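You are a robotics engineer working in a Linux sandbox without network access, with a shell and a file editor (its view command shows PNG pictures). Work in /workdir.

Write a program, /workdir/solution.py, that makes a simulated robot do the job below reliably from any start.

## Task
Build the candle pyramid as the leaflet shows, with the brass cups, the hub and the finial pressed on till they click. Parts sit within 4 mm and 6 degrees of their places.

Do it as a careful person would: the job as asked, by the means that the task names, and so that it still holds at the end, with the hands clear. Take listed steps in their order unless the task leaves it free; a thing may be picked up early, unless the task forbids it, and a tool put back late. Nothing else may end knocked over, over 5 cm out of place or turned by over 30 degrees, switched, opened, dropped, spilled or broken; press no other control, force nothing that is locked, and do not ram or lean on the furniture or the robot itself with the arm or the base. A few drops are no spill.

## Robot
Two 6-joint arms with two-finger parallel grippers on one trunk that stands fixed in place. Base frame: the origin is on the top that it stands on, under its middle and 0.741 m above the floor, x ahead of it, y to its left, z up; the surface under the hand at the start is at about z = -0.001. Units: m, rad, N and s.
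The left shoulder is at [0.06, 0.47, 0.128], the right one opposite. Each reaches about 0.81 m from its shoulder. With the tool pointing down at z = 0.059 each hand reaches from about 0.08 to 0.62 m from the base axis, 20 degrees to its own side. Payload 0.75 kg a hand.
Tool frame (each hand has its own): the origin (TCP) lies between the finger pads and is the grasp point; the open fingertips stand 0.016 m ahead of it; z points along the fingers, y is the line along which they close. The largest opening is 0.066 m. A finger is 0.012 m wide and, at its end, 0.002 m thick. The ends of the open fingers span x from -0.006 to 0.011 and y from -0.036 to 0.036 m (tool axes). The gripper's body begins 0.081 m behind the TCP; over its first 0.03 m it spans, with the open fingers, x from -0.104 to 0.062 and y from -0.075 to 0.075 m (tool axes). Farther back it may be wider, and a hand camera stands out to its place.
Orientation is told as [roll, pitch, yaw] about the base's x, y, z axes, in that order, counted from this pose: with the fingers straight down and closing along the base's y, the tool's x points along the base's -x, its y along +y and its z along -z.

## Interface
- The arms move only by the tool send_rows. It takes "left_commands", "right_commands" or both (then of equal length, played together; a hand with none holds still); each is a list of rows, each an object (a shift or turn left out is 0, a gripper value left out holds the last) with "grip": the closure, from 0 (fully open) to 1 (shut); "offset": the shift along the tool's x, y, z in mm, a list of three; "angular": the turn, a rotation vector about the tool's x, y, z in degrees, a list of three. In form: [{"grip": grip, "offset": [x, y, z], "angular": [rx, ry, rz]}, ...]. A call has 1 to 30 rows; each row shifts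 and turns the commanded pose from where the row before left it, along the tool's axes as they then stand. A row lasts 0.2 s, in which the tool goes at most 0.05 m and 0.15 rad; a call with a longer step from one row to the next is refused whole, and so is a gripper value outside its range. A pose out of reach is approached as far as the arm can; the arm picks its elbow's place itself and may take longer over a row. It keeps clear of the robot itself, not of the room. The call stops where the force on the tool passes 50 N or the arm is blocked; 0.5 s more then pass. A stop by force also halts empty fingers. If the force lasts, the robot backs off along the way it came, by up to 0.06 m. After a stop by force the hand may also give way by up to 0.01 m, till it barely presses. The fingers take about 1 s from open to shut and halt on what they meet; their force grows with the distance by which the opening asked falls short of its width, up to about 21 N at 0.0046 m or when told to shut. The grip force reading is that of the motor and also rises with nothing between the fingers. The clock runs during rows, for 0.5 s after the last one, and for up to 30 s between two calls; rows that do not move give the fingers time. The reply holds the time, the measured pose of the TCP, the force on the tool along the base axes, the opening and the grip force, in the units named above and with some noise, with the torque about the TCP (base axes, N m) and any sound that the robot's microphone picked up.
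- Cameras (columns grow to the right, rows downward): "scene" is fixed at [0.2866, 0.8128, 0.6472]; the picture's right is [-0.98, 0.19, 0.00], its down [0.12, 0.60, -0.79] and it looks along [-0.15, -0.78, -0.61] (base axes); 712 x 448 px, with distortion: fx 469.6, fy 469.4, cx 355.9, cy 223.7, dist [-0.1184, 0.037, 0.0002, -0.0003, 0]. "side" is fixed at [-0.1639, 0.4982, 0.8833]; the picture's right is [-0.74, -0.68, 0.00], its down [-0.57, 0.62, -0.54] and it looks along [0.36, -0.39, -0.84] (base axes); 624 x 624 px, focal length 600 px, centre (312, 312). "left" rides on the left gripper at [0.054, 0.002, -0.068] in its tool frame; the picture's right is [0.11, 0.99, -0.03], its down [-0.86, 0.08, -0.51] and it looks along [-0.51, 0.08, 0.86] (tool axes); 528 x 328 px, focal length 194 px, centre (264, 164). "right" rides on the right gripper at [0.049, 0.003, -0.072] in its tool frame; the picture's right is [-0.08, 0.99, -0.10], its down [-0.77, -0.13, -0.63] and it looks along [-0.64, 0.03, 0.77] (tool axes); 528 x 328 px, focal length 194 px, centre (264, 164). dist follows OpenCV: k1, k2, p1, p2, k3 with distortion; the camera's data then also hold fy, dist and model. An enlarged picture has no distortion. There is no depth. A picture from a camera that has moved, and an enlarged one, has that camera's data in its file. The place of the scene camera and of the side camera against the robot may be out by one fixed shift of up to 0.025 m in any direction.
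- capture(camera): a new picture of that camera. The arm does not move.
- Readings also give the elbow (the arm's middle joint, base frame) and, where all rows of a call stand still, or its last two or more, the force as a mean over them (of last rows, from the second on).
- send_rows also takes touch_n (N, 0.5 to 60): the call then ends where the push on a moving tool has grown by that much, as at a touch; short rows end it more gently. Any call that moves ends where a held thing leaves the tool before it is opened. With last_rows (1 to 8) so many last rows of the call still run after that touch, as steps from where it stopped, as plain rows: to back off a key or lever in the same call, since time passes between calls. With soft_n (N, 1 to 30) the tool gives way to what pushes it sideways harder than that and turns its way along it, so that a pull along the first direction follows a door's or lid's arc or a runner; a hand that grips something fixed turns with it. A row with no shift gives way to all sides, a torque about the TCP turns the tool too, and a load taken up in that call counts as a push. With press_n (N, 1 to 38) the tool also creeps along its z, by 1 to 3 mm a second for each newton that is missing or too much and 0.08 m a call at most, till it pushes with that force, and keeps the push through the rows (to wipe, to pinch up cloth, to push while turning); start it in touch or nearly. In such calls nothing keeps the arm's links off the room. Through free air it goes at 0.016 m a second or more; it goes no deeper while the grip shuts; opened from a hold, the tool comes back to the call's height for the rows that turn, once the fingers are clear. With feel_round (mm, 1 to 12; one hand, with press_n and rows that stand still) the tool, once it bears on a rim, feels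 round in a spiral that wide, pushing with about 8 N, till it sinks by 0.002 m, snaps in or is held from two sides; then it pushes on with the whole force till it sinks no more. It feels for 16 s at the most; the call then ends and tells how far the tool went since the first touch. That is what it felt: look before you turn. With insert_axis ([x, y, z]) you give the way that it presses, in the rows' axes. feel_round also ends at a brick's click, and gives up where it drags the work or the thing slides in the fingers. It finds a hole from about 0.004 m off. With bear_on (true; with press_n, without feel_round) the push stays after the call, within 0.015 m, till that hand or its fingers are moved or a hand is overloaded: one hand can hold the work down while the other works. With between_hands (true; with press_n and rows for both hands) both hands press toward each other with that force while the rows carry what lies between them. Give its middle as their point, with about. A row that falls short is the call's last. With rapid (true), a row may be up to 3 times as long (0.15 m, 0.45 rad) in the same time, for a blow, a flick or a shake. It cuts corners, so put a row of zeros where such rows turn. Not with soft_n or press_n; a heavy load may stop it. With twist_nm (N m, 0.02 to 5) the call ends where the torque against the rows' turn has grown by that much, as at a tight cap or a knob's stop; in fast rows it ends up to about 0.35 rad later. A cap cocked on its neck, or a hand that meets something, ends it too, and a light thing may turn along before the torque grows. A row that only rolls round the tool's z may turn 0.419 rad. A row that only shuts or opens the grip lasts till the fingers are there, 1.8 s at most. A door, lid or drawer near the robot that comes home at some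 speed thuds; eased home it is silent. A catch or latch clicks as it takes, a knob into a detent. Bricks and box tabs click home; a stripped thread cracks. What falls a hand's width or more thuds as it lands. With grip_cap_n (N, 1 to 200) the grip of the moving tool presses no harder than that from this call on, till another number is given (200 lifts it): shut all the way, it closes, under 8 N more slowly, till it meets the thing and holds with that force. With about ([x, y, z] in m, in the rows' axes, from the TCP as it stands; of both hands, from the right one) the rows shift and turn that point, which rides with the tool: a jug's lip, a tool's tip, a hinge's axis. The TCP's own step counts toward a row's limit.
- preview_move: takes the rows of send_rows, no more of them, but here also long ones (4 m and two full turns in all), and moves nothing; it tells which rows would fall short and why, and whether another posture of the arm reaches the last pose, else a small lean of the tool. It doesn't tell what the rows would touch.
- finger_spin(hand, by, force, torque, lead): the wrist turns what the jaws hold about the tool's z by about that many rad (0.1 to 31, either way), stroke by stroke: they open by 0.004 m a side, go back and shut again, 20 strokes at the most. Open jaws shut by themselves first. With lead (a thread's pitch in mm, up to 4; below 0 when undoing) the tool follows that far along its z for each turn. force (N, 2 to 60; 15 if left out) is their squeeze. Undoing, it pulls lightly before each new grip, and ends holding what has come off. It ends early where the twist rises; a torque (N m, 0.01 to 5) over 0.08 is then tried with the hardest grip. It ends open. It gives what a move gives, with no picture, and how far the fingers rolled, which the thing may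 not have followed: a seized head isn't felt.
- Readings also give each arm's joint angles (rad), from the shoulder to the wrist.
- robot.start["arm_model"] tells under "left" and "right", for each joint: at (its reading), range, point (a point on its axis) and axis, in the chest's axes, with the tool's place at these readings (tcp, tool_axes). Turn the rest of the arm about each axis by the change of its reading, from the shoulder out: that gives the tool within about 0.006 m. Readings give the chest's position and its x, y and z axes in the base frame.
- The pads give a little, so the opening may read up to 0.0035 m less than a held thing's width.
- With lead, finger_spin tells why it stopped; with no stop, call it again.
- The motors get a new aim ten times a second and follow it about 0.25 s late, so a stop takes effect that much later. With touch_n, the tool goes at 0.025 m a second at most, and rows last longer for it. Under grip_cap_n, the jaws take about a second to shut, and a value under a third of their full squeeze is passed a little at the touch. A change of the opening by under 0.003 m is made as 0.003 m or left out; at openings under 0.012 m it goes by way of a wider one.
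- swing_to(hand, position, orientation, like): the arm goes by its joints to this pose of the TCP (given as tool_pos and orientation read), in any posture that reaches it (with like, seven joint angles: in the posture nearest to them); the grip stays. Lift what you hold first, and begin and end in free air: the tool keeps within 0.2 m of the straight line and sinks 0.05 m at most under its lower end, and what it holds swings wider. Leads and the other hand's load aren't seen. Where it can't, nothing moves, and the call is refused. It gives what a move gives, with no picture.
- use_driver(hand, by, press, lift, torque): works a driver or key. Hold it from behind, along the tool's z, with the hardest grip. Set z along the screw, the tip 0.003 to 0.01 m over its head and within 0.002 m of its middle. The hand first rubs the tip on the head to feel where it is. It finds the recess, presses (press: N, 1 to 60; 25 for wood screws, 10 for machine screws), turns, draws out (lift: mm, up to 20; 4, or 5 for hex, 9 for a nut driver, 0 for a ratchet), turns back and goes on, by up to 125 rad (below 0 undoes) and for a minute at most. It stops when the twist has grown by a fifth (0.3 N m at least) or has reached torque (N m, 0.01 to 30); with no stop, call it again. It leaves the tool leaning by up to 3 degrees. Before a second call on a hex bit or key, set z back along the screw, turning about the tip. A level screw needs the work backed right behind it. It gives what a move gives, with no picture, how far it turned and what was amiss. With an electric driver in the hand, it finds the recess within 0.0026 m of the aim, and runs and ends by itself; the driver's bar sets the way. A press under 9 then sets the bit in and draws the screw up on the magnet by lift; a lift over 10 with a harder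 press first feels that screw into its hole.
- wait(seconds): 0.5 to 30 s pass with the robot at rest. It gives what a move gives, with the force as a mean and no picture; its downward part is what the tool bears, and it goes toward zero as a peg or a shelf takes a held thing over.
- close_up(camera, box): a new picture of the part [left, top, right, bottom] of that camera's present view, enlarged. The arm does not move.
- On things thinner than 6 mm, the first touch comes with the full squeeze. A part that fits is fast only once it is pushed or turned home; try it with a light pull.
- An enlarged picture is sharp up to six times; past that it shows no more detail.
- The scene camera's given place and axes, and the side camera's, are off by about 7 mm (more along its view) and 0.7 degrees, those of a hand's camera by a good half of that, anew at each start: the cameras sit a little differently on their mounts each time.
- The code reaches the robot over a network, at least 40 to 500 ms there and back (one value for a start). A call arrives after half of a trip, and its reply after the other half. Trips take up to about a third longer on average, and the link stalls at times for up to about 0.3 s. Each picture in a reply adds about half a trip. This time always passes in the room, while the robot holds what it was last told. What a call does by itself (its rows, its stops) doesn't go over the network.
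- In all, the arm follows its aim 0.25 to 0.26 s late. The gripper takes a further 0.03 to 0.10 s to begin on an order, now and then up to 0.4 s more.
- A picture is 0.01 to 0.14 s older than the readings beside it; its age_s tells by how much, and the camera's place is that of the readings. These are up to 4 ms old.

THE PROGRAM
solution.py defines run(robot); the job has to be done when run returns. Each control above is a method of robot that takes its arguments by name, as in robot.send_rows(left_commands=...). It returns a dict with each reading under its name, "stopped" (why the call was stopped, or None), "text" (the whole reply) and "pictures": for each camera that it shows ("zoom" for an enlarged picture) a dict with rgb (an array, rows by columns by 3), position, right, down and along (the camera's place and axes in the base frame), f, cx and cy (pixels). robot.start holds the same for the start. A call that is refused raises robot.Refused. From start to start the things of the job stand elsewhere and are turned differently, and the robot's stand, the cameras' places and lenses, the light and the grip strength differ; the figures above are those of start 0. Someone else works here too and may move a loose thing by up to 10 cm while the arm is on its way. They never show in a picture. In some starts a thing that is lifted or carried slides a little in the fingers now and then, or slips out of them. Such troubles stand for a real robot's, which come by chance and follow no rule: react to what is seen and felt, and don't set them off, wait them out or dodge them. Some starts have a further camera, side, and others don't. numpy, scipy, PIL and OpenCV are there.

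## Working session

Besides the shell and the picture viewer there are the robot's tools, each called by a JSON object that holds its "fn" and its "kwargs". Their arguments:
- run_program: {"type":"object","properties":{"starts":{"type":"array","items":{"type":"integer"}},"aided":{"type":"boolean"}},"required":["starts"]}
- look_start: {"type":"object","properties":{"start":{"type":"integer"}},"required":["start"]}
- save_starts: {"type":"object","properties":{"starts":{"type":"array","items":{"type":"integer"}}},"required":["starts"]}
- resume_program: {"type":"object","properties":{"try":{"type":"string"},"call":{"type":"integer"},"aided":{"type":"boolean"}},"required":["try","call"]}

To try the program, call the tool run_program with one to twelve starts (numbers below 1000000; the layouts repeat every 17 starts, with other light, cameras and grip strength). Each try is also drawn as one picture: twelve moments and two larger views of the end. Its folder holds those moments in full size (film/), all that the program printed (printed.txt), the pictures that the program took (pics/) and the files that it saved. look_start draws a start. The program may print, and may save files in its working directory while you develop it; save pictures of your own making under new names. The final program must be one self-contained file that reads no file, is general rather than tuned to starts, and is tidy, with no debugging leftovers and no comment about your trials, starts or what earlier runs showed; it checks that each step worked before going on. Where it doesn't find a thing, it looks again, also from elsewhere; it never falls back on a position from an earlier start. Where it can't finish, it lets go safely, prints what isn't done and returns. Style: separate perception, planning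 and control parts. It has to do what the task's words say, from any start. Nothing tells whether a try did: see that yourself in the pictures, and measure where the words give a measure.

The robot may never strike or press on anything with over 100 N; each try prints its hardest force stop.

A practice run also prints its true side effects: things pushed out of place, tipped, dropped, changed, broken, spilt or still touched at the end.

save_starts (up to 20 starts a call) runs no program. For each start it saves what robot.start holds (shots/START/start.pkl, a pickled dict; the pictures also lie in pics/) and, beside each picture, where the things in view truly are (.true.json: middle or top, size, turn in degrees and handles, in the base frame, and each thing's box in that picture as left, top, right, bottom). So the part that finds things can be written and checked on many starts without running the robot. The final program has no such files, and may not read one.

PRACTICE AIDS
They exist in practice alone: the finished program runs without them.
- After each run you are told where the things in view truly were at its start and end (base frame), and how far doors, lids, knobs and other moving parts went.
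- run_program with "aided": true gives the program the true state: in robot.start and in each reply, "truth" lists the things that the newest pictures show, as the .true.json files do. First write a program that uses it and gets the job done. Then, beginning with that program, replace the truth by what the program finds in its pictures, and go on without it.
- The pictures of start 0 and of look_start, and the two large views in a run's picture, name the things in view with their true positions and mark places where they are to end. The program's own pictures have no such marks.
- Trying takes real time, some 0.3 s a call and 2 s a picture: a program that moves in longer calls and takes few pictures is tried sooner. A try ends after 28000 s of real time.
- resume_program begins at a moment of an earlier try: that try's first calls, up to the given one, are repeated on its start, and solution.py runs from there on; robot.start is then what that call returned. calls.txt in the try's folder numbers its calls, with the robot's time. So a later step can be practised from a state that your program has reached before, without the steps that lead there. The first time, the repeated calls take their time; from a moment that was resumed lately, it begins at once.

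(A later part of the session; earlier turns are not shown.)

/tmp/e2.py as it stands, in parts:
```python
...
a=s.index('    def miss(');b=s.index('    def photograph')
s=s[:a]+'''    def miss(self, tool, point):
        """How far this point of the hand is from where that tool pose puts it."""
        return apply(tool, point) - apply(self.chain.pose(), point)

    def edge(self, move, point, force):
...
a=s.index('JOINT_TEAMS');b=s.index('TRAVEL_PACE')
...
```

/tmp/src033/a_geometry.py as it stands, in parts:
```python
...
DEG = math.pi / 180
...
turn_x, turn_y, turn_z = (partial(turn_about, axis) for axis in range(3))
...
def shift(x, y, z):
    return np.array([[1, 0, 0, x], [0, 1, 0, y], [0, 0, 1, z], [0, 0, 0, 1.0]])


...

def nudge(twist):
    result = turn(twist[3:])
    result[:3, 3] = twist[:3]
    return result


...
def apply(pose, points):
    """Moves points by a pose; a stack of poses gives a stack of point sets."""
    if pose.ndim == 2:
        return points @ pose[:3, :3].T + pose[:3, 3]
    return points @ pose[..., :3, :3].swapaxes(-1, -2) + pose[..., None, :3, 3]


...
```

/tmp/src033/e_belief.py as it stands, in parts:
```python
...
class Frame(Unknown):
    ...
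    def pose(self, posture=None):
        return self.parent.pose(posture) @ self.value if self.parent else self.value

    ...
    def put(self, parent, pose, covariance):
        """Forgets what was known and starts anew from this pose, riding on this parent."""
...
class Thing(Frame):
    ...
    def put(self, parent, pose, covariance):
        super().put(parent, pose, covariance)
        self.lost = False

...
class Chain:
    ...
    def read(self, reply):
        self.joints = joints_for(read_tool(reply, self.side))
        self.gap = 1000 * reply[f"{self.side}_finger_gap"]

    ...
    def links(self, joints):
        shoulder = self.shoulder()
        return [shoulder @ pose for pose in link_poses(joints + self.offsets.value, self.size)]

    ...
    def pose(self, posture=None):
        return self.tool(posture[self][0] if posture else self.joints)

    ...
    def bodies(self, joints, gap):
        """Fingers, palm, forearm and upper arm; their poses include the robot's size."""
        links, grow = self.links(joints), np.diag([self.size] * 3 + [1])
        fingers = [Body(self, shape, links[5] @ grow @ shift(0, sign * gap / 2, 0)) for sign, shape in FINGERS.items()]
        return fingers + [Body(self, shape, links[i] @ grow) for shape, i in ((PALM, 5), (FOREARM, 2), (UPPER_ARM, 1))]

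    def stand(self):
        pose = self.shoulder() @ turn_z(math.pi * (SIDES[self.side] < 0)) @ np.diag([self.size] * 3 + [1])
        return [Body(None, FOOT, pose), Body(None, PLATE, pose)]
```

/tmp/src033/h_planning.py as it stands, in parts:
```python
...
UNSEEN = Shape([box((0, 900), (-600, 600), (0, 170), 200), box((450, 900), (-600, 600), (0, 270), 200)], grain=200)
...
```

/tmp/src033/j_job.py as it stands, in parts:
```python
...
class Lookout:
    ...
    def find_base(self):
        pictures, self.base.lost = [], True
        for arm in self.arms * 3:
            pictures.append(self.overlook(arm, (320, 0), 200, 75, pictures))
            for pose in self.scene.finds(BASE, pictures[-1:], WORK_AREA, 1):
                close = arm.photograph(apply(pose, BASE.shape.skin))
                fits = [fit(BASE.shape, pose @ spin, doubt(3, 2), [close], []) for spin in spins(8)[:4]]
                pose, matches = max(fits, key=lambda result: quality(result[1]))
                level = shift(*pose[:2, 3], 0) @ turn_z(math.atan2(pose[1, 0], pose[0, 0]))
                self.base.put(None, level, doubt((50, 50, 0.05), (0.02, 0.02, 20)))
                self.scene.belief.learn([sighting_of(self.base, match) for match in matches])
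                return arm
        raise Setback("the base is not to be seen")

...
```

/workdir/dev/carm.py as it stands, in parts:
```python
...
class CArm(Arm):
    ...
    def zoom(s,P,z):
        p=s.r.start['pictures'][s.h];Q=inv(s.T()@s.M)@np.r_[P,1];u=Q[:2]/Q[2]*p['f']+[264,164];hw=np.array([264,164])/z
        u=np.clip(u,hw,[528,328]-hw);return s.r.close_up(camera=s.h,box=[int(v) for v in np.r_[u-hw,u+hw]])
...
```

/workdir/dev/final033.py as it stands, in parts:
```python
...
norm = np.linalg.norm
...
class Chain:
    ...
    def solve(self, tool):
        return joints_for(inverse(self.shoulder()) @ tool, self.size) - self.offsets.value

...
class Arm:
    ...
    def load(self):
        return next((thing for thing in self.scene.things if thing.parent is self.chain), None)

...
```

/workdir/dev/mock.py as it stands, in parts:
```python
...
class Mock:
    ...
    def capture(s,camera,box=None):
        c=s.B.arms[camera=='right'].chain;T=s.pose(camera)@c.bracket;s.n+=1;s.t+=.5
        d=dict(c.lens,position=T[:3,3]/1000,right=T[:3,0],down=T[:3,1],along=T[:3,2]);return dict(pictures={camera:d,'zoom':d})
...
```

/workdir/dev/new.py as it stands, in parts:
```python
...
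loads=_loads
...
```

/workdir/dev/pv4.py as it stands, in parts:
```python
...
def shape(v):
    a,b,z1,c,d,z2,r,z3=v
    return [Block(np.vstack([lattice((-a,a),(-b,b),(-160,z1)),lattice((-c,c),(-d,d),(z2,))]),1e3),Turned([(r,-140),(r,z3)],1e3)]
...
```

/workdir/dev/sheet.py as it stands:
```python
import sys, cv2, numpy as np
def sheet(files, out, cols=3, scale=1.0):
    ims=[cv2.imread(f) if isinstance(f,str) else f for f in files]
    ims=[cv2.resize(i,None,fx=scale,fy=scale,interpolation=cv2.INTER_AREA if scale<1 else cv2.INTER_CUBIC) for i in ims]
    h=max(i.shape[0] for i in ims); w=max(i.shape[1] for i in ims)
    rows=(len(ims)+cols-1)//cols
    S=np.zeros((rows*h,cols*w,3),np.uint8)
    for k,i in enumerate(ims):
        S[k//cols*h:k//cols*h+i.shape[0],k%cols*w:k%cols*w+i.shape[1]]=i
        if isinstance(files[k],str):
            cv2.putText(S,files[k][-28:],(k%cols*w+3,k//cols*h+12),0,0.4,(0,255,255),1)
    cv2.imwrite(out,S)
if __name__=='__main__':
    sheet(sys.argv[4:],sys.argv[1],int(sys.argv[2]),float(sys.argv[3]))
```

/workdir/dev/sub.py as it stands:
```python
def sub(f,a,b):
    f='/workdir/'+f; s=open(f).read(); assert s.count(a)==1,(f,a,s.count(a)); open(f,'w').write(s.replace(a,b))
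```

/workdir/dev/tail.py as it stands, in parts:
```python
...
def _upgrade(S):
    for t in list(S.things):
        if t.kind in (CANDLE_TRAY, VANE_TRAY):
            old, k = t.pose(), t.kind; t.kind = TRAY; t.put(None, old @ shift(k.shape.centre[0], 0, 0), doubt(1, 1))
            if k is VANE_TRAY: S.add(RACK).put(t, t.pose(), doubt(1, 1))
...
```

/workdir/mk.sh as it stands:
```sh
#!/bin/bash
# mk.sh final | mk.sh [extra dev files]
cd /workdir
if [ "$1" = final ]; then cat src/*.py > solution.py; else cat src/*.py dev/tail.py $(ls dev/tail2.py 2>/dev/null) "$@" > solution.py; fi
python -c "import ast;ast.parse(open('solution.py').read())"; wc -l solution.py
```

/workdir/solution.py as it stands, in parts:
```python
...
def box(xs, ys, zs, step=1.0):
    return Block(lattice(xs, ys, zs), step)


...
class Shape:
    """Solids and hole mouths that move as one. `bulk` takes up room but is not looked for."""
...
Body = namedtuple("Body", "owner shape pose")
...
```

View /workdir/view/a.png

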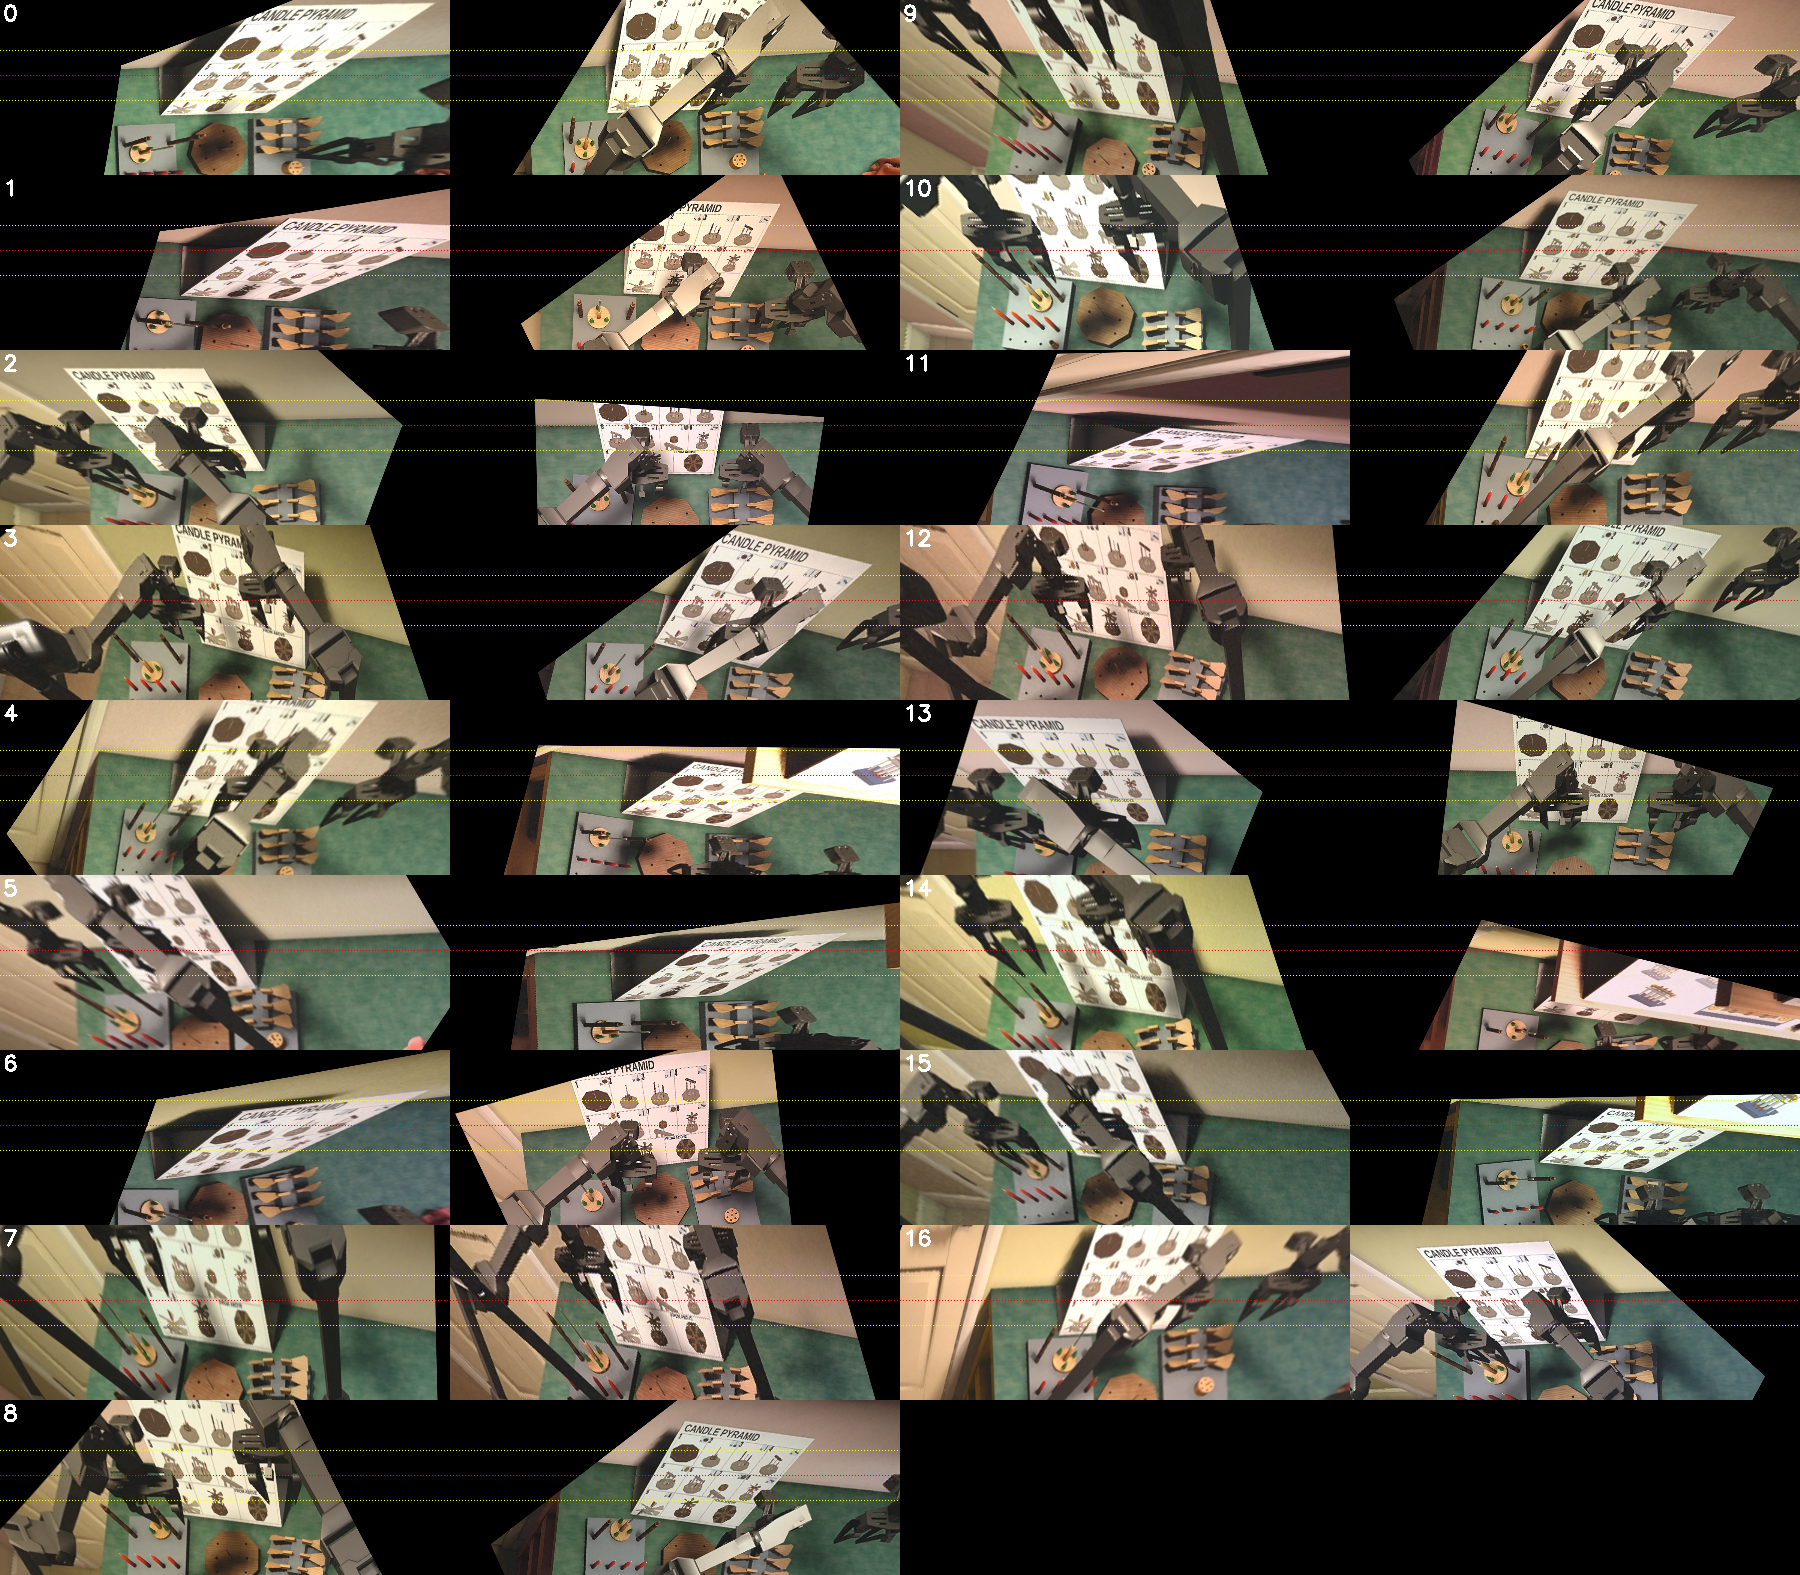

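```bash
cd /workdir; python - <<'E'
import glob,cv2,numpy as np,json
ims=[]
for s,c in ((4,'side'),(14,'side'),(15,'side'),(11,'scene')):
    f=glob.glob(f'/workdir/shots/{s}/pics/*_{c}.png')[0];j=json.load(open(f[:-4]+'.json'));im=cv2.imread(f);print(s,j['position'],im.shape)
    o=np.zeros((640,760,3),'u1');o[:im.shape[0],:im.shape[1]]=im[:640,:760];ims.append(o)
cv2.imwrite('/workdir/view/a.png',np.vstack([np.hstack(ims[:2]),np.hstack(ims[2:])]))
E
```

```text
4 [0.5027, 1.2479, 1.2895] (624, 624, 3)
14 [0.5292, 0.9483, 1.45] (624, 624, 3)
15 [0.4549, 1.1883, 1.3312] (624, 624, 3)
11 [0.6872, 0.9796, 0.8138] (448, 712, 3)
```

View /workdir/view/a.png

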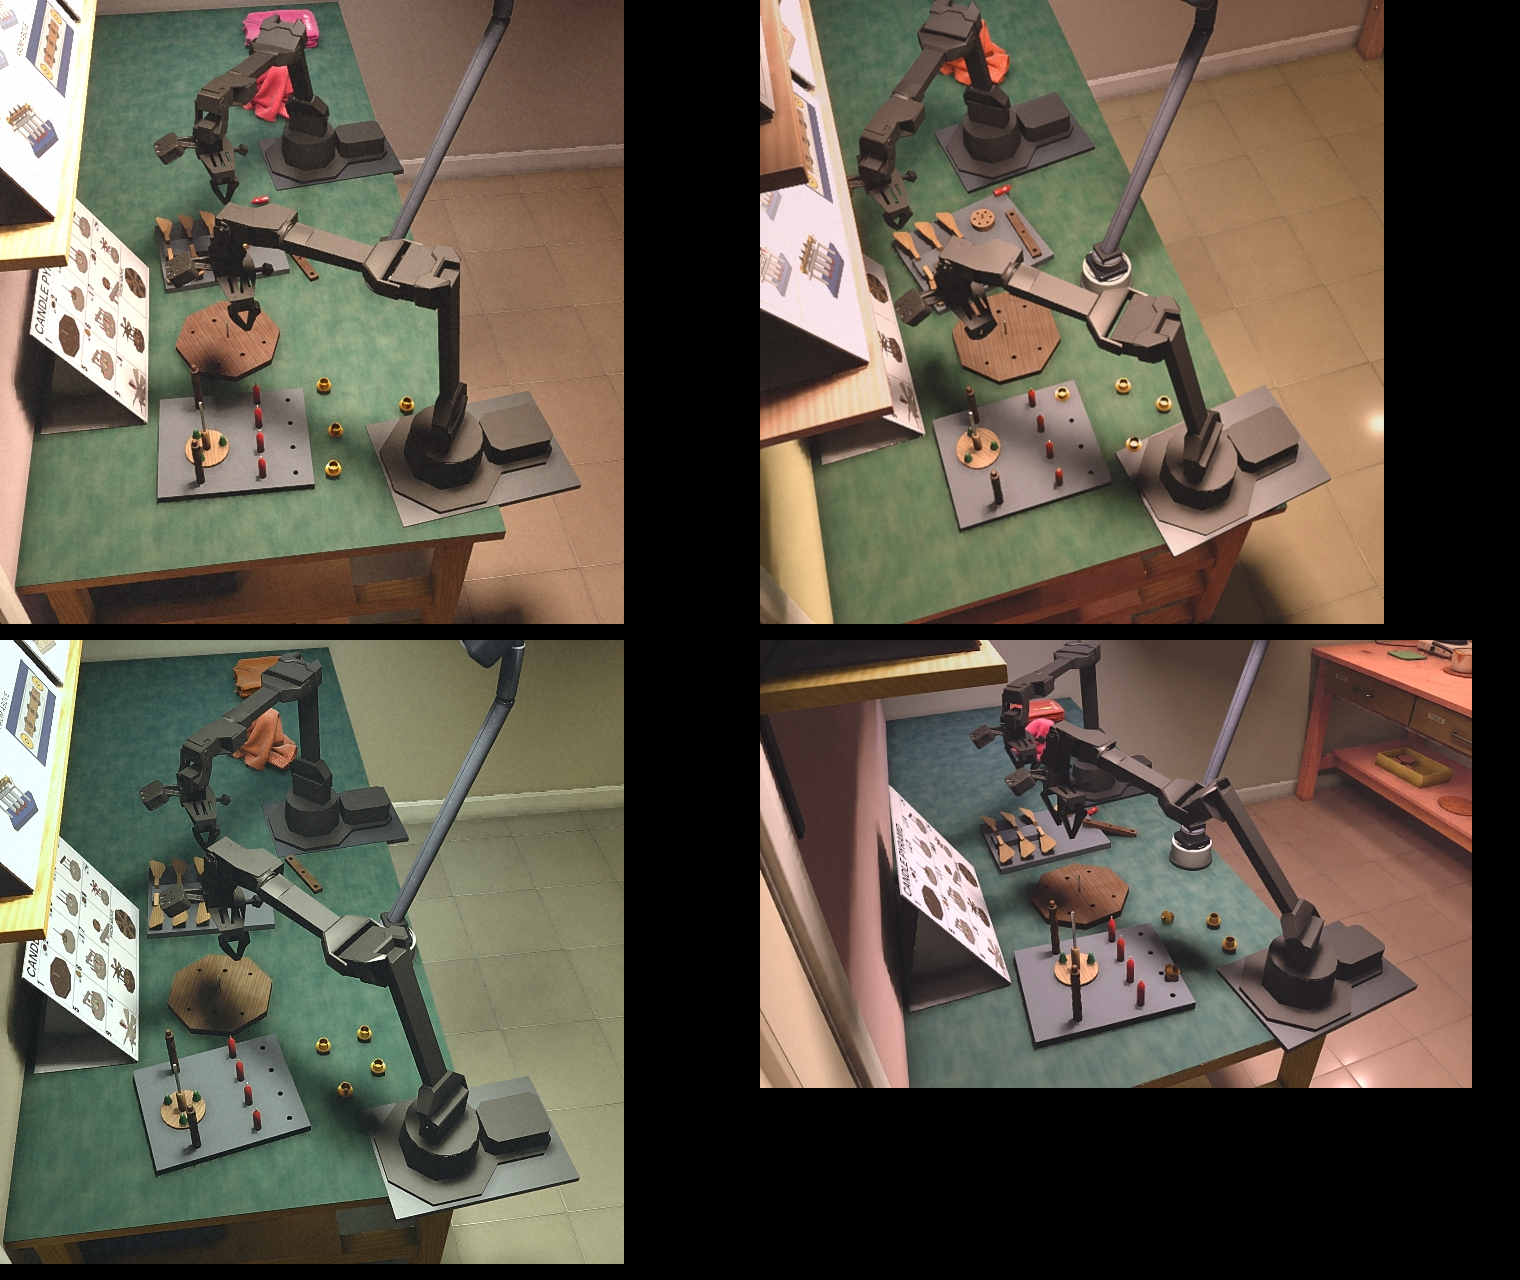

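```bash
cd /workdir; python - <<'E'
import glob,cv2,numpy as np,json
D={(4,'side'):[(66,264),(148,421),(148,267),(16,583),(505,531)],(15,'side'):[(46,297),(137,421),(139,269),(5,574),(364,545)],(11,'scene'):[(246,46),(250,341),(209,213),(149,440),(127,68)]}
A=np.zeros((3,3));b=np.zeros(3)
for (s,c),px in D.items():
    sc=json.load(open(glob.glob(f'/workdir/shots/{s}/pics/*_{c}.json')[0]))
    R=np.array([sc['right'],sc['down'],sc['along']]);K=np.array([[sc['f'],0,sc['cx']],[0,sc.get('fy',sc['f']),sc['cy']],[0,0,1]]);o=np.array(sc['position'])*1000
    r=np.c_[cv2.undistortPoints(np.float64(px)[:,None],K,np.array(sc.get('dist',[0]*5),float))[:,0],np.ones(5)]@R
    g=o+r*(-o[2]/r[:,2:])
    y=g[1]-g[2];w=np.linalg.norm(y);y/=w;x=np.cross(y,[0,0,1]);M=np.array([x,y,[0,0,1]])
    print(s,'width',round(w),'yaw',np.degrees(np.arctan2(x[1],x[0])).round(1),((g[3:]-g[1])@M.T).round().tolist())
    oo,d=M@(o-g[1]),M@r[0]/np.linalg.norm(r[0]);P=np.eye(3)-np.outer(d,d);A+=P;b+=P@oo
    print('  shelf at z=500,600,700:',[(oo+d*(z-oo[2])/d[2]).round().tolist() for z in (500,600,700)])
print(np.linalg.solve(A,b))
E
sed -n 40,80p dev/mock.py; cat dev/new.py | head -40; grep -n "BOUNDS\|UNSEEN\|leaflet" src/*.py
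```

```text
4 width 433 yaw -7.2 [[211.0, 301.0, 0.0], [-598.0, 315.0, 0.0]]
  shelf at z=500,600,700: [[44.0, 109.0, 500.0], [16.0, 224.0, 600.0], [-11.0, 340.0, 700.0]]
15 width 430 yaw -5.8 [[215.0, 290.0, 0.0], [-388.0, 315.0, 0.0]]
  shelf at z=500,600,700: [[49.0, 158.0, 500.0], [19.0, 262.0, 600.0], [-12.0, 367.0, 700.0]]
11 width 463 yaw -4.5 [[205.0, 153.0, 0.0], [147.0, -1658.0, 0.0]]
  shelf at z=500,600,700: [[-92.0, -199.0, 500.0], [-35.0, 108.0, 600.0], [21.0, 415.0, 700.0]]
[-1.21954274e-01  3.16134285e+02  6.66588829e+02]
def _(f,s,part,arm,*a): o.append(part.kind.name[:3]+arm.side[0].upper());return f(s,part,arm,*a)
@new._wrap(Builder,'set_down')
def _(f,s,part,arm,*a): o.append('>%d,%d'%tuple(a[0][:2,3]) if os.environ.get('V') else '>');return f(s,part,arm,*a)
@new._wrap(Space,'detour')
def _(f,s,*a): t=time.time();r=f(s,*a);o.append('~%s(%.0fs)'%(len(r) if r else 'X',time.time()-t));return r
def make(lay):
    global M,o
    L=loads(open(f'scenes/{lay}.pkl','rb').read());B=Builder.__new__(Builder);B.lookout=L;B.scene=L.scene;B.arms=L.arms;B.seat_in_doubt=False;B.fitting=None;M=Mock(B);o=[]
    new._upgrade(B.scene)
    for a in B.arms:a.robot=M;a.bearing=0;a.in_step=False;a.clicks=0;a.trail=[]
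    return B
new.print=lambda *a:o.append('!'+a[0][17:40].replace(' ','_'))
if __name__=='__main__':
  for lay in sys.argv[1:]:
    B=make(lay);t=time.time();B.lookout.calibrate=B.lookout.survey=int
    try:B.build();B.lookout.park()
    except Exception:print(traceback.format_exc()[-100:])
    print(lay,'calls',M.n,'sim %d s cpu %d'%(M.t,time.time()-t),*o,flush=True)
import glob,pickle,sys,os
sys.path.insert(0,'/workdir/dev')
for _f in sorted(glob.glob('/workdir/src/*.py'))+['/workdir/dev/tail.py']: exec(compile(open(_f).read(),_f,'exec'))
from sheet import sheet
loads=_loads
class Run:
    def __init__(s,name):
        s.dir=glob.glob(f'/workdir/runs/{name}')[0];s.L=[];f=open(s.dir+'/log.pkl','rb')
        while True:
            try:s.L.append(pickle.load(f))
            except Exception:break
        F=sorted(glob.glob(s.dir+'/pics/*.png'),key=lambda x:int(x.split('/')[-1].split('_')[0]));N=[n for n,k,t,r in s.L if k in('capture','close_up')]
        s.files=dict(zip(N,F[len(F)-len(N):]))
    def notes(s,tag,lo=0,hi=1e9): return ((n,loads(r)) for n,k,t,r in s.L if k=='note' and t==tag and lo<=n<=hi)
    def fill(s,p):
        p.bgr=cv2.imread(s.files[p.n]);p.raw=cv2.GaussianBlur(np.float32(p.bgr[...,::-1]),(0,0),.7);p.bgr=np.uint8(np.clip(p.bgr*p.chain.gain[::-1],0,255));p.ridge_maps={};return p
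def draw(p,items,screens=[],z=1,text=''):
    im=cv2.resize(p.bgr,None,fx=z,fy=z,interpolation=cv2.INTER_CUBIC if z>=1 else cv2.INTER_AREA)
    for o,shape,pose in items:
        O=Outline(p,shape,pose,[b for b in screens if b.owner is not o],4/z)
        for u,k in zip(O.pixels,O.sorts): cv2.circle(im,tuple(((u+.5)*z*16-8).astype(int)),11,[(255,255,0),(255,0,255),(0,255,255)][k],-1,cv2.LINE_AA,4)
    cv2.putText(im,f'{p.n} {text}',(3,14),0,.45,(0,255,255),1);return im
def commands(R):
    C={h:read_tool(R.L[0][3],h) for h in SIDES}
    for n,k,t,r in R.L:
        if k=='swing_to':
            h=t['hand'];C[h]=read_tool({h+'_orientation':t['orientation'],h+'_tool_pos':t['position']},h)
        elif k=='send_rows':
            h=[x for x in t if 'commands' in x][0][:-9]
            for row in t[h+'_commands']: C[h]=C[h]@nudge(np.r_[row['offset'],np.array(row['angular'])*DEG])
            if r['stopped']: C[h]=read_tool(r,h)
        else: continue
        yield n,h,joints_for(C[h]),joints_for(read_tool(r,h)),r
src/c_kit.py:142:# The steps of the leaflet: which parts go where on which host, and how deep they slide in.
src/c_kit.py:155:def leaflet_kind(size):
src/c_kit.py:156:    """The leaflet is an A3 sheet whatever the size of the kit."""
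src/c_kit.py:158:    return Kind("leaflet", WHITE, Shape([sheet], grain=25), symmetry=1, stowed=(rise(3) @ turn_y(30 * DEG),))
src/h_planning.py:12:BOUNDS = [Shape([box(*sides, 200)], grain=200) for sides in (
src/h_planning.py:15:UNSEEN = Shape([box((0, 900), (-600, 600), (0, 170), 200), box((450, 900), (-600, 600), (0, 270), 200)], grain=200)
src/h_planning.py:41:        shunned = [Body(None, shape, np.eye(4)) for shape in [MAST, *BOUNDS] + [UNSEEN] * (not scene.surveyed)]
src/j_job.py:103:            for kind in (leaflet_kind(self.scene.chains[0].size), TRAY,
```

```bash
cd /workdir; python - <<'E'
import sys;sys.path.insert(0,'dev')
from sub import sub
sub('src/h_planning.py','''(0, 270), 200)], grain=200)


def parked(chain):''','''(0, 270), 200)], grain=200)
WALL = Shape([box((180, 500), (-1200, 1200), (0, 900), 200), box((-20, 500), (-1200, 1200), (580, 900), 200)], grain=200)


def walls(scene):
    """The wall and shelf that the leaflet backs onto; till the leaflet is found, they may be turned either way."""
    size = scene.chains[0].size
    feet = [levelled(thing.pose()) for thing in scene.things if thing.kind.name == "leaflet" and not thing.lost]
    feet = feet or [shift(510 * size, 0, 0) @ turn_z(angle * DEG) for angle in (-15, 15)]
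    return [Body(None, WALL, foot @ enlargement(size)) for foot in feet]


def parked(chain):''')
sub('src/h_planning.py','''(-1200, 1200), (0, 900), 200), box((-20, 500), (-1200, 1200), (580, 900), 200)], grain=200)''','''(-1200, 1200), (0, 900), 200),
              box((-20, 500), (-1200, 1200), (580, 900), 200)], grain=200)''')
sub('src/h_planning.py','''[UNSEEN] * (not scene.surveyed)]
''','''[UNSEEN] * (not scene.surveyed)]
        shunned += walls(scene)
''')
sub('src/a_geometry.py','''def nudge(twist):''','''def enlargement(factor):
    return np.diag([factor, factor, factor, 1.0])


def levelled(pose):
    """The upright pose on the table with the same place and heading."""
    return shift(*pose[:2, 3], 0) @ turn_z(math.atan2(pose[1, 0], pose[0, 0]))


def nudge(twist):''')
sub('src/e_belief.py','self.links(joints), np.diag([self.size] * 3 + [1])','self.links(joints), enlargement(self.size)')
sub('src/e_belief.py','@ np.diag([self.size] * 3 + [1])','@ enlargement(self.size)')
sub('src/j_job.py','''                level = shift(*pose[:2, 3], 0) @ turn_z(math.atan2(pose[1, 0], pose[0, 0]))
                self.base.put(None, level, doubt''','''                self.base.put(None, levelled(pose), doubt''')
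E
cd dev; cat > t21.py <<'E'
from new import *
import new,collections
by=collections.defaultdict(list)
for f in sorted(glob.glob('scenes/*.pkl')):
    n=int(f[7:-4]);L=loads(open(f,'rb').read());S=L.scene;new._upgrade(S)
    w,=walls(S);k=S.chains[0].size;p=apply(w.pose,np.array([[200,-500,0],[200,500,0.]]))/k
    x=lambda y:np.interp(y,p[:,1],p[:,0])
    by[n%17].append('%d/%d'%(x(400),x(-400)))
for l in sorted(by):print(l,*by[l])
E
python t21.py; cat > /tmp/probe.py <<'E'
import numpy as np
def run(robot):
    print({k:v for k,v in robot.start.items() if k in('right_tool_pos','right_orientation','right_contact_force','right_joint angles')})
    for c in ('side','scene','right','left'):
        p=robot.capture(camera=c)['pictures'][c];h,w=np.shape(p['rgb'])[:2]
        if c=='right': continue
        v=np.array([p['right'],p['down'],p['along']])@(np.array([.37,-.008,.155])-p['position']);u=v[:2]/v[2]*p['f']+[p['cx'],p['cy']]
        half=np.array([w,h])/12;u=np.clip(u,half,[w,h]-half)
        robot.close_up(camera=c,box=[int(x) for x in (*(u-half),*(u+half))])
E
cp /tmp/probe.py /workdir/solution.py; awk '($1>=1095 && $1<=1123)||($1>=1287&&$1<=1305){printf "%s:%s(%.1f) ",$1,substr($4,1,5),$2-p} {p=$2}' /workdir/runs/033_start80/calls.txt
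```

```text
0 718/751 718/753 717/755 718/752
1 707/689 710/687 709/687
2 702/702 703/704 701/706
3 774/588 770/591 771/590
4 769/666 770/665 769/666 770/665 771/665
5 690/735 687/736
6 687/794 686/794 688/793 686/795 685/796
7 741/602 742/601 740/602
8 762/663 763/660 765/660 755/663 767/659
9 799/672 795/673
10 788/694 789/695 787/695
11 760/698 761/696 761/696
12 786/626 790/623
13 699/672 701/672 698/672
14 708/589 707/591 704/591
15 767/696 768/697
16 702/740 703/740 703/742 705/740
1095:swing(1.4) 1096:send_(6.7) 1097:send_(1.6) 1098:close(0.2) 1099:swing(1.3) 1100:send_(6.7) 1101:send_(1.3) 1102:swing(1.0) 1103:send_(1.3) 1104:send_(1.1) 1105:send_(1.2) 1106:send_(1.2) 1107:send_(1.1) 1108:send_(1.2) 1109:send_(1.1) 1110:send_(1.1) 1111:send_(2.4) 1112:close(0.2) 1113:send_(2.5) 1114:send_(1.2) 1115:send_(1.1) 1116:send_(1.1) 1117:send_(1.2) 1118:send_(1.1) 1119:send_(1.1) 1120:send_(1.2) 1121:send_(2.2) 1122:close(0.2) 1123:send_(1.7) 1287:close(0.3) 1288:swing(1.3) 1289:send_(6.7) 1290:send_(0.9) 1291:swing(1.0) 1292:send_(1.7) 1293:send_(1.1) 1294:send_(1.2) 1295:send_(1.1) 1296:send_(1.9) 1297:close(0.2) 1298:send_(2.4) 1299:send_(1.1) 1300:send_(1.1) 1301:send_(1.2) 1302:send_(1.1) 1303:send_(2.1) 1304:close(0.3) 1305:send_(2.1) 
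```

{"fn": "resume_program", "kwargs": {"try": "033_start80", "call": 1110, "aided": false}}

```text
start 80: the program ran to its end; ended at 2166 s after 7 calls; force stops 0; side effects: py vane3 is still touched; picture: runs/035_start80/film.png
truly, at the start (base frame, m): pyramid base middle [0.36, -0.004, 0.023], turned 49.0 degrees; turntable middle [0.403, 0.263, 0.081], turned 36.0 degrees; turned pillar middle [0.464, 0.327, 0.066], turned -12.0 degrees; turned pillar middle [0.427, 0.159, 0.066], turned 140.0 degrees; cross beam middle [0.081, -0.231, -0.003], turned 80.0 degrees; slim red candle middle [0.352, 0.351, 0.033], turned -114.0 degrees; slim red candle middle [0.34, 0.295, 0.033], turned 76.0 degrees; slim red candle middle [0.328, 0.239, 0.033], turned 148.0 degrees; slim red candle middle [0.315, 0.183, 0.033], turned 93.0 degrees; wooden vane middle [0.306, -0.214, 0.028], turned 71.0 degrees; wooden vane middle [0.266, -0.33, 0.028], turned -109.0 degrees; wooden vane middle [0.355, -0.231, 0.028], turned 71.0 degrees; wooden vane middle [0.315, -0.347, 0.028], turned -109.0 degrees; wooden vane middle [0.405, -0.248, 0.028], turned 71.0 degrees; wooden vane middle [0.365, -0.365, 0.028], turned -109.0 degrees; brass candle cup middle [0.124, 0.346, 0.005], turned 179.0 degrees
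truly, at the end (base frame, m): pyramid base middle [0.358, -0.002, 0.023], turned 49.0 degrees; turntable middle [0.359, -0.003, 0.086], turned 50.0 degrees; turned pillar middle [0.397, 0.042, 0.066], turned 53.0 degrees; turned pillar middle [0.319, -0.048, 0.066], turned 54.0 degrees; cross beam middle [0.359, -0.003, 0.129], turned 49.0 degrees; slim red candle middle [0.436, 0.003, 0.049], turned 159.0 degrees; slim red candle middle [0.28, -0.008, 0.049], turned 140.0 degrees; slim red candle middle [0.352, 0.076, 0.049], turned 122.0 degrees; slim red candle middle [0.363, -0.08, 0.049], turned 112.0 degrees; wooden vane middle [0.397, 0.044, 0.164], turned 53.0 degrees; wooden vane middle [0.299, 0.003, 0.165], turned 173.0 degrees; wooden vane middle [0.323, -0.054, 0.163], turned -127.0 degrees; wooden vane middle [0.419, -0.01, 0.177], turned -5.0 degrees; wooden vane middle [0.405, -0.247, 0.028], turned 71.0 degrees; wooden vane middle [0.384, -0.061, 0.162], turned -67.0 degrees; brass candle cup middle [0.279, -0.008, 0.014], turned 33.0 degrees
{'right_tool_pos': [0.3872, -0.0094, 0.1926], 'right_orientation': [0.041, -0.272, -0.078], 'right_contact_force': [-1.1, -3.2, 10.6], 'right_joint angles': [1.031, 0.703, 0.0, 0.642, -0.225, 1.634, 1.072]}
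```

```bash
cd /workdir; ./mk.sh final; python - <<'E'
import glob,cv2,numpy as np,os
fs=sorted(glob.glob('/workdir/runs/035_start80/pics/*zoom.png'))[:2]
d='runs/033_start80/'
gs=sorted(glob.glob(d+'pics/*.png'),key=lambda f:int(os.path.basename(f).split('_')[0]))
gs=[f for f in gs if not os.path.basename(f).startswith('000')]
pc=[int(c[0]) for c in map(str.split,open(d+'calls.txt')) if c[3] in('close_up','capture')]
sel=[(n,f) for n,f in zip(pc,gs) if 1085<n<1100][-4:];print([n for n,f in sel])
ims=[cv2.resize(cv2.imread(f),(528,328),interpolation=cv2.INTER_CUBIC) for f in fs+[f for n,f in sel]]
ims=[np.uint8(255*(i/255)**.7) for i in ims]
cv2.imwrite('/workdir/view/a.png',np.vstack([np.hstack(ims[:3]),np.hstack(ims[3:])]))
E
```

```text
2324 solution.py
[1090, 1093, 1094, 1098]
```

View /workdir/view/a.png

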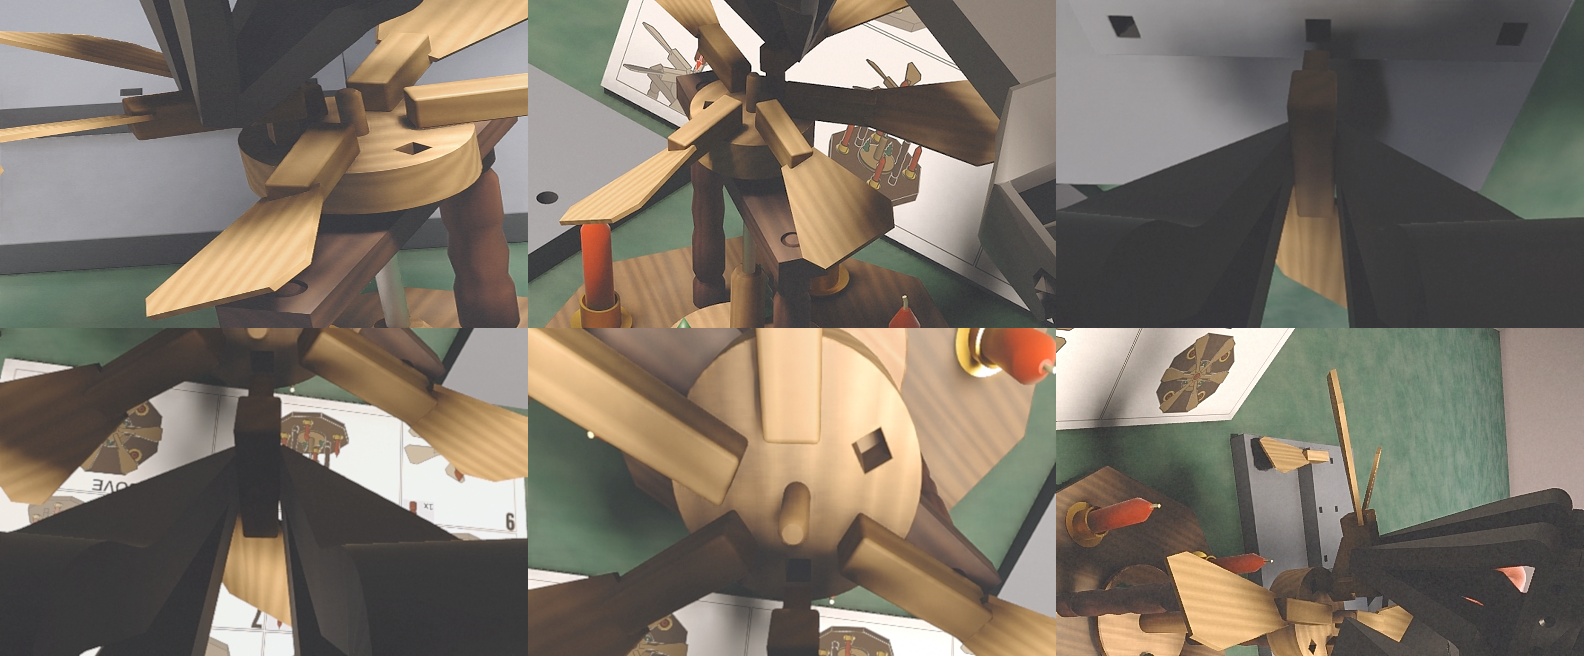

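```bash
cd /workdir; cat runs/02[78]_*/printed.txt runs/033*/printed.txt | grep Trying | cut -c1-70 | sort | uniq -c | sort -rn; python - <<'E'
import glob,re,collections
C=collections.defaultdict(collections.Counter)
for f in sorted(glob.glob('/workdir/runs/02[678]_*/debug.txt')):
    L=[l for l in open(f) if 'edge' not in l[:12]];n=None
    for l in L:
        if l.startswith(' PLAN'): kind=l.split()[2];n=0;start=l.split()[1]
        elif n is not None and l.strip().startswith('sink'): n+=1;last='sink'
        elif l.startswith((' STAMP',' DONE')) and n is not None:
            C[kind][n]+=1
            if kind=='vane' and n>2: print(f.split('/')[-2],start,n,end='; ')
            n=None
print()
for k in C: print(k,sorted(C[k].items()))
E
```

```text
     20 Trying again, as there is no way to bring the vane to its place.
      9 Trying again, as a finial is not to be seen.
      5 Trying again, as the vane does not go in.
      4 Trying again, as a pose is out of reach.
      3 Trying again, as the cup is not under the fingers.
      3 Trying again, as a cup is not to be seen.
      2 Trying again, as the beam is not under the fingers.
      1 Trying again, as the cup did not come along.
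      1 Trying again, as stopped in row 8 (right hand): the force on the tool 
      1 Trying again, as stopped in row 4 (right hand): the held thing left th
      1 Trying again, as stopped in row 11 (left hand): the held thing left th
      1 Trying again, as stopped in row 1 (left hand): the held thing left the
      1 Trying again, as a pillar is not to be seen.
028_start51 979 4; 028_start62 903 3; 028_start64 760 3; 028_start84 880 3; 
turntable [(2, 23)]
pillar [(2, 41), (3, 5)]
beam [(3, 23)]
cup [(1, 1), (2, 68), (3, 20), (4, 3)]
candle [(2, 91), (6, 1)]
hub [(2, 23)]
vane [(2, 132), (3, 3), (4, 1)]
finial [(2, 21)]
```

```bash
cd /workdir; grep -l "vane does not go in" runs/02*/debug.txt; f=$(grep -l "vane does not go in" runs/02[78]*/debug.txt | head -1); grep -v edge $f | sed 's/  */ /g; s/\[ /[/g; s/ moved//' | grep -B24 -A22 "vane does not go in" | cut -c1-110
```

```text
runs/020_start24/debug.txt
runs/021_start23/debug.txt
runs/021_start27/debug.txt
runs/027_start57/debug.txt
 DONE 883 vane [0.1 -0.1 -0.2 0.8 3.2 0.6]
 see vane [887, 890] q=0.88 [-1.7 0.5 1.2] tilt 3.5 turn 0.5
 PLAN 890 vane right (7, 20) lean 33/30 seat [383. 38. 159.]
 see vane [895] q=0.91 [0. -0.1 -0. ] tilt 3.4 turn 0.2
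 sink 897 +5 left 0.3 z 45.3 [-0.9 0.3] F 2
 gap 903 right nominal 8.9
 see vane [906] q=0.83 [0.2 -0.6 -1.1] tilt 1.8 turn 2.6
 PLAN 906 vane right (7, 20) lean 30/31 seat [383. 38. 159.]
 see vane [909] q=0.81 [0.2 0.1 0.1] tilt 0.6 turn 0.4
 see hub [910] q=0.92 [-1.5 -0.9 -0.3] tilt 0.7 turn 0.6
 spread 0.49
 spread 0.49
 sink 912 +6 left 3.6 z 169.8 [0.3 1.3] F 10
 see vane [920] q=0.83 [0.1 0.1 0. ] tilt 2.4 turn 0.3
 sink 921 +8 left 3.4 z 169.6 [0.2 1.7] F 14
 see vane [931] q=0.83 [0.1 0. 0. ] tilt 1.7 turn 0.2
 sink 932 +7 left 3.4 z 169.6 [-0.1 0.4] F 9
 see vane [941] q=0.82 [0. 0. -0.] tilt 1.9 turn 0.2
 sink 942 +7 left 3.6 z 169.8 [0.6 0.1] F 10
 see vane [951] q=0.83 [0.1 0. 0.1] tilt 2.0 turn 0.1
 sink 952 +5 left 3.8 z 170.0 [-0.6 -0.6] F 10
 see vane [959] q=0.83 [0. 0. 0.] tilt 2.1 turn 0.1
 sink 960 +6 left 3.9 z 170.0 [0.7 0.4] F 10
 see vane [968] q=0.81 [0. 0. 0.1] tilt 1.7 turn 0.1
Trying again, as the vane does not go in.
 gap 969 right nominal 8.9
 see base [974, 978] q=0.76 [0.9 0.6 1.6] tilt 0.0 turn 0.2
 see base [974, 978] q=0.76 [0. -0. 0.] tilt 0.0 turn 0.0
 see hub [981, 984] q=0.92 [-0.8 -1.3 -0.8] tilt 1.2 turn 1.4
 PLAN 984 vane right (7, 20) lean 0/32 seat [376. 36. 158.]
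 see vane [991] q=0.79 [-0. -0.1 -0.2] tilt 1.3 turn 0.1
 see hub [992] q=0.94 [0.2 0.4 -0.1] tilt 1.1 turn 0.2
 spread 0.47
 spread 0.47
 sink 994 +4 left 0.2 z 166.3 [-0.4 0.2] F 1
 sink 998 +9 left 4.7 z 157.7 [0.5 1. ] F 14
 see vane [1011] q=0.85 [-0.7 -0.2 1.1] tilt 2.9 turn 4.3
 DONE 1011 vane [0. 0. 1.1 -1.4 2.2 -0.6]
 see vane [1015, 1018] q=0.86 [-1.5 0.5 1.2] tilt 3.5 turn 0.4
 PLAN 1018 vane right (14, 20) lean 36/40 seat [379. 73. 158.]
 see vane [1022] q=0.88 [0.2 0.1 0.3] tilt 3.6 turn 0.1
 sink 1024 +5 left -1.8 z 41.5 [1.1 1.1] F 1
 sink 1030 +14 left -0.2 z 43.1 [-0.5 -0.2] F 0
 gap 1045 right nominal 8.9
 see vane [1048] q=0.70 [0.1 0.6 0. ] tilt 0.5 turn 0.8
 PLAN 1048 vane right (14, 20) lean 38/39 seat [379. 73. 158.]
 see vane [1051] q=0.72 [-0.1 0.2 -0.1] tilt 0.5 turn 0.2
```

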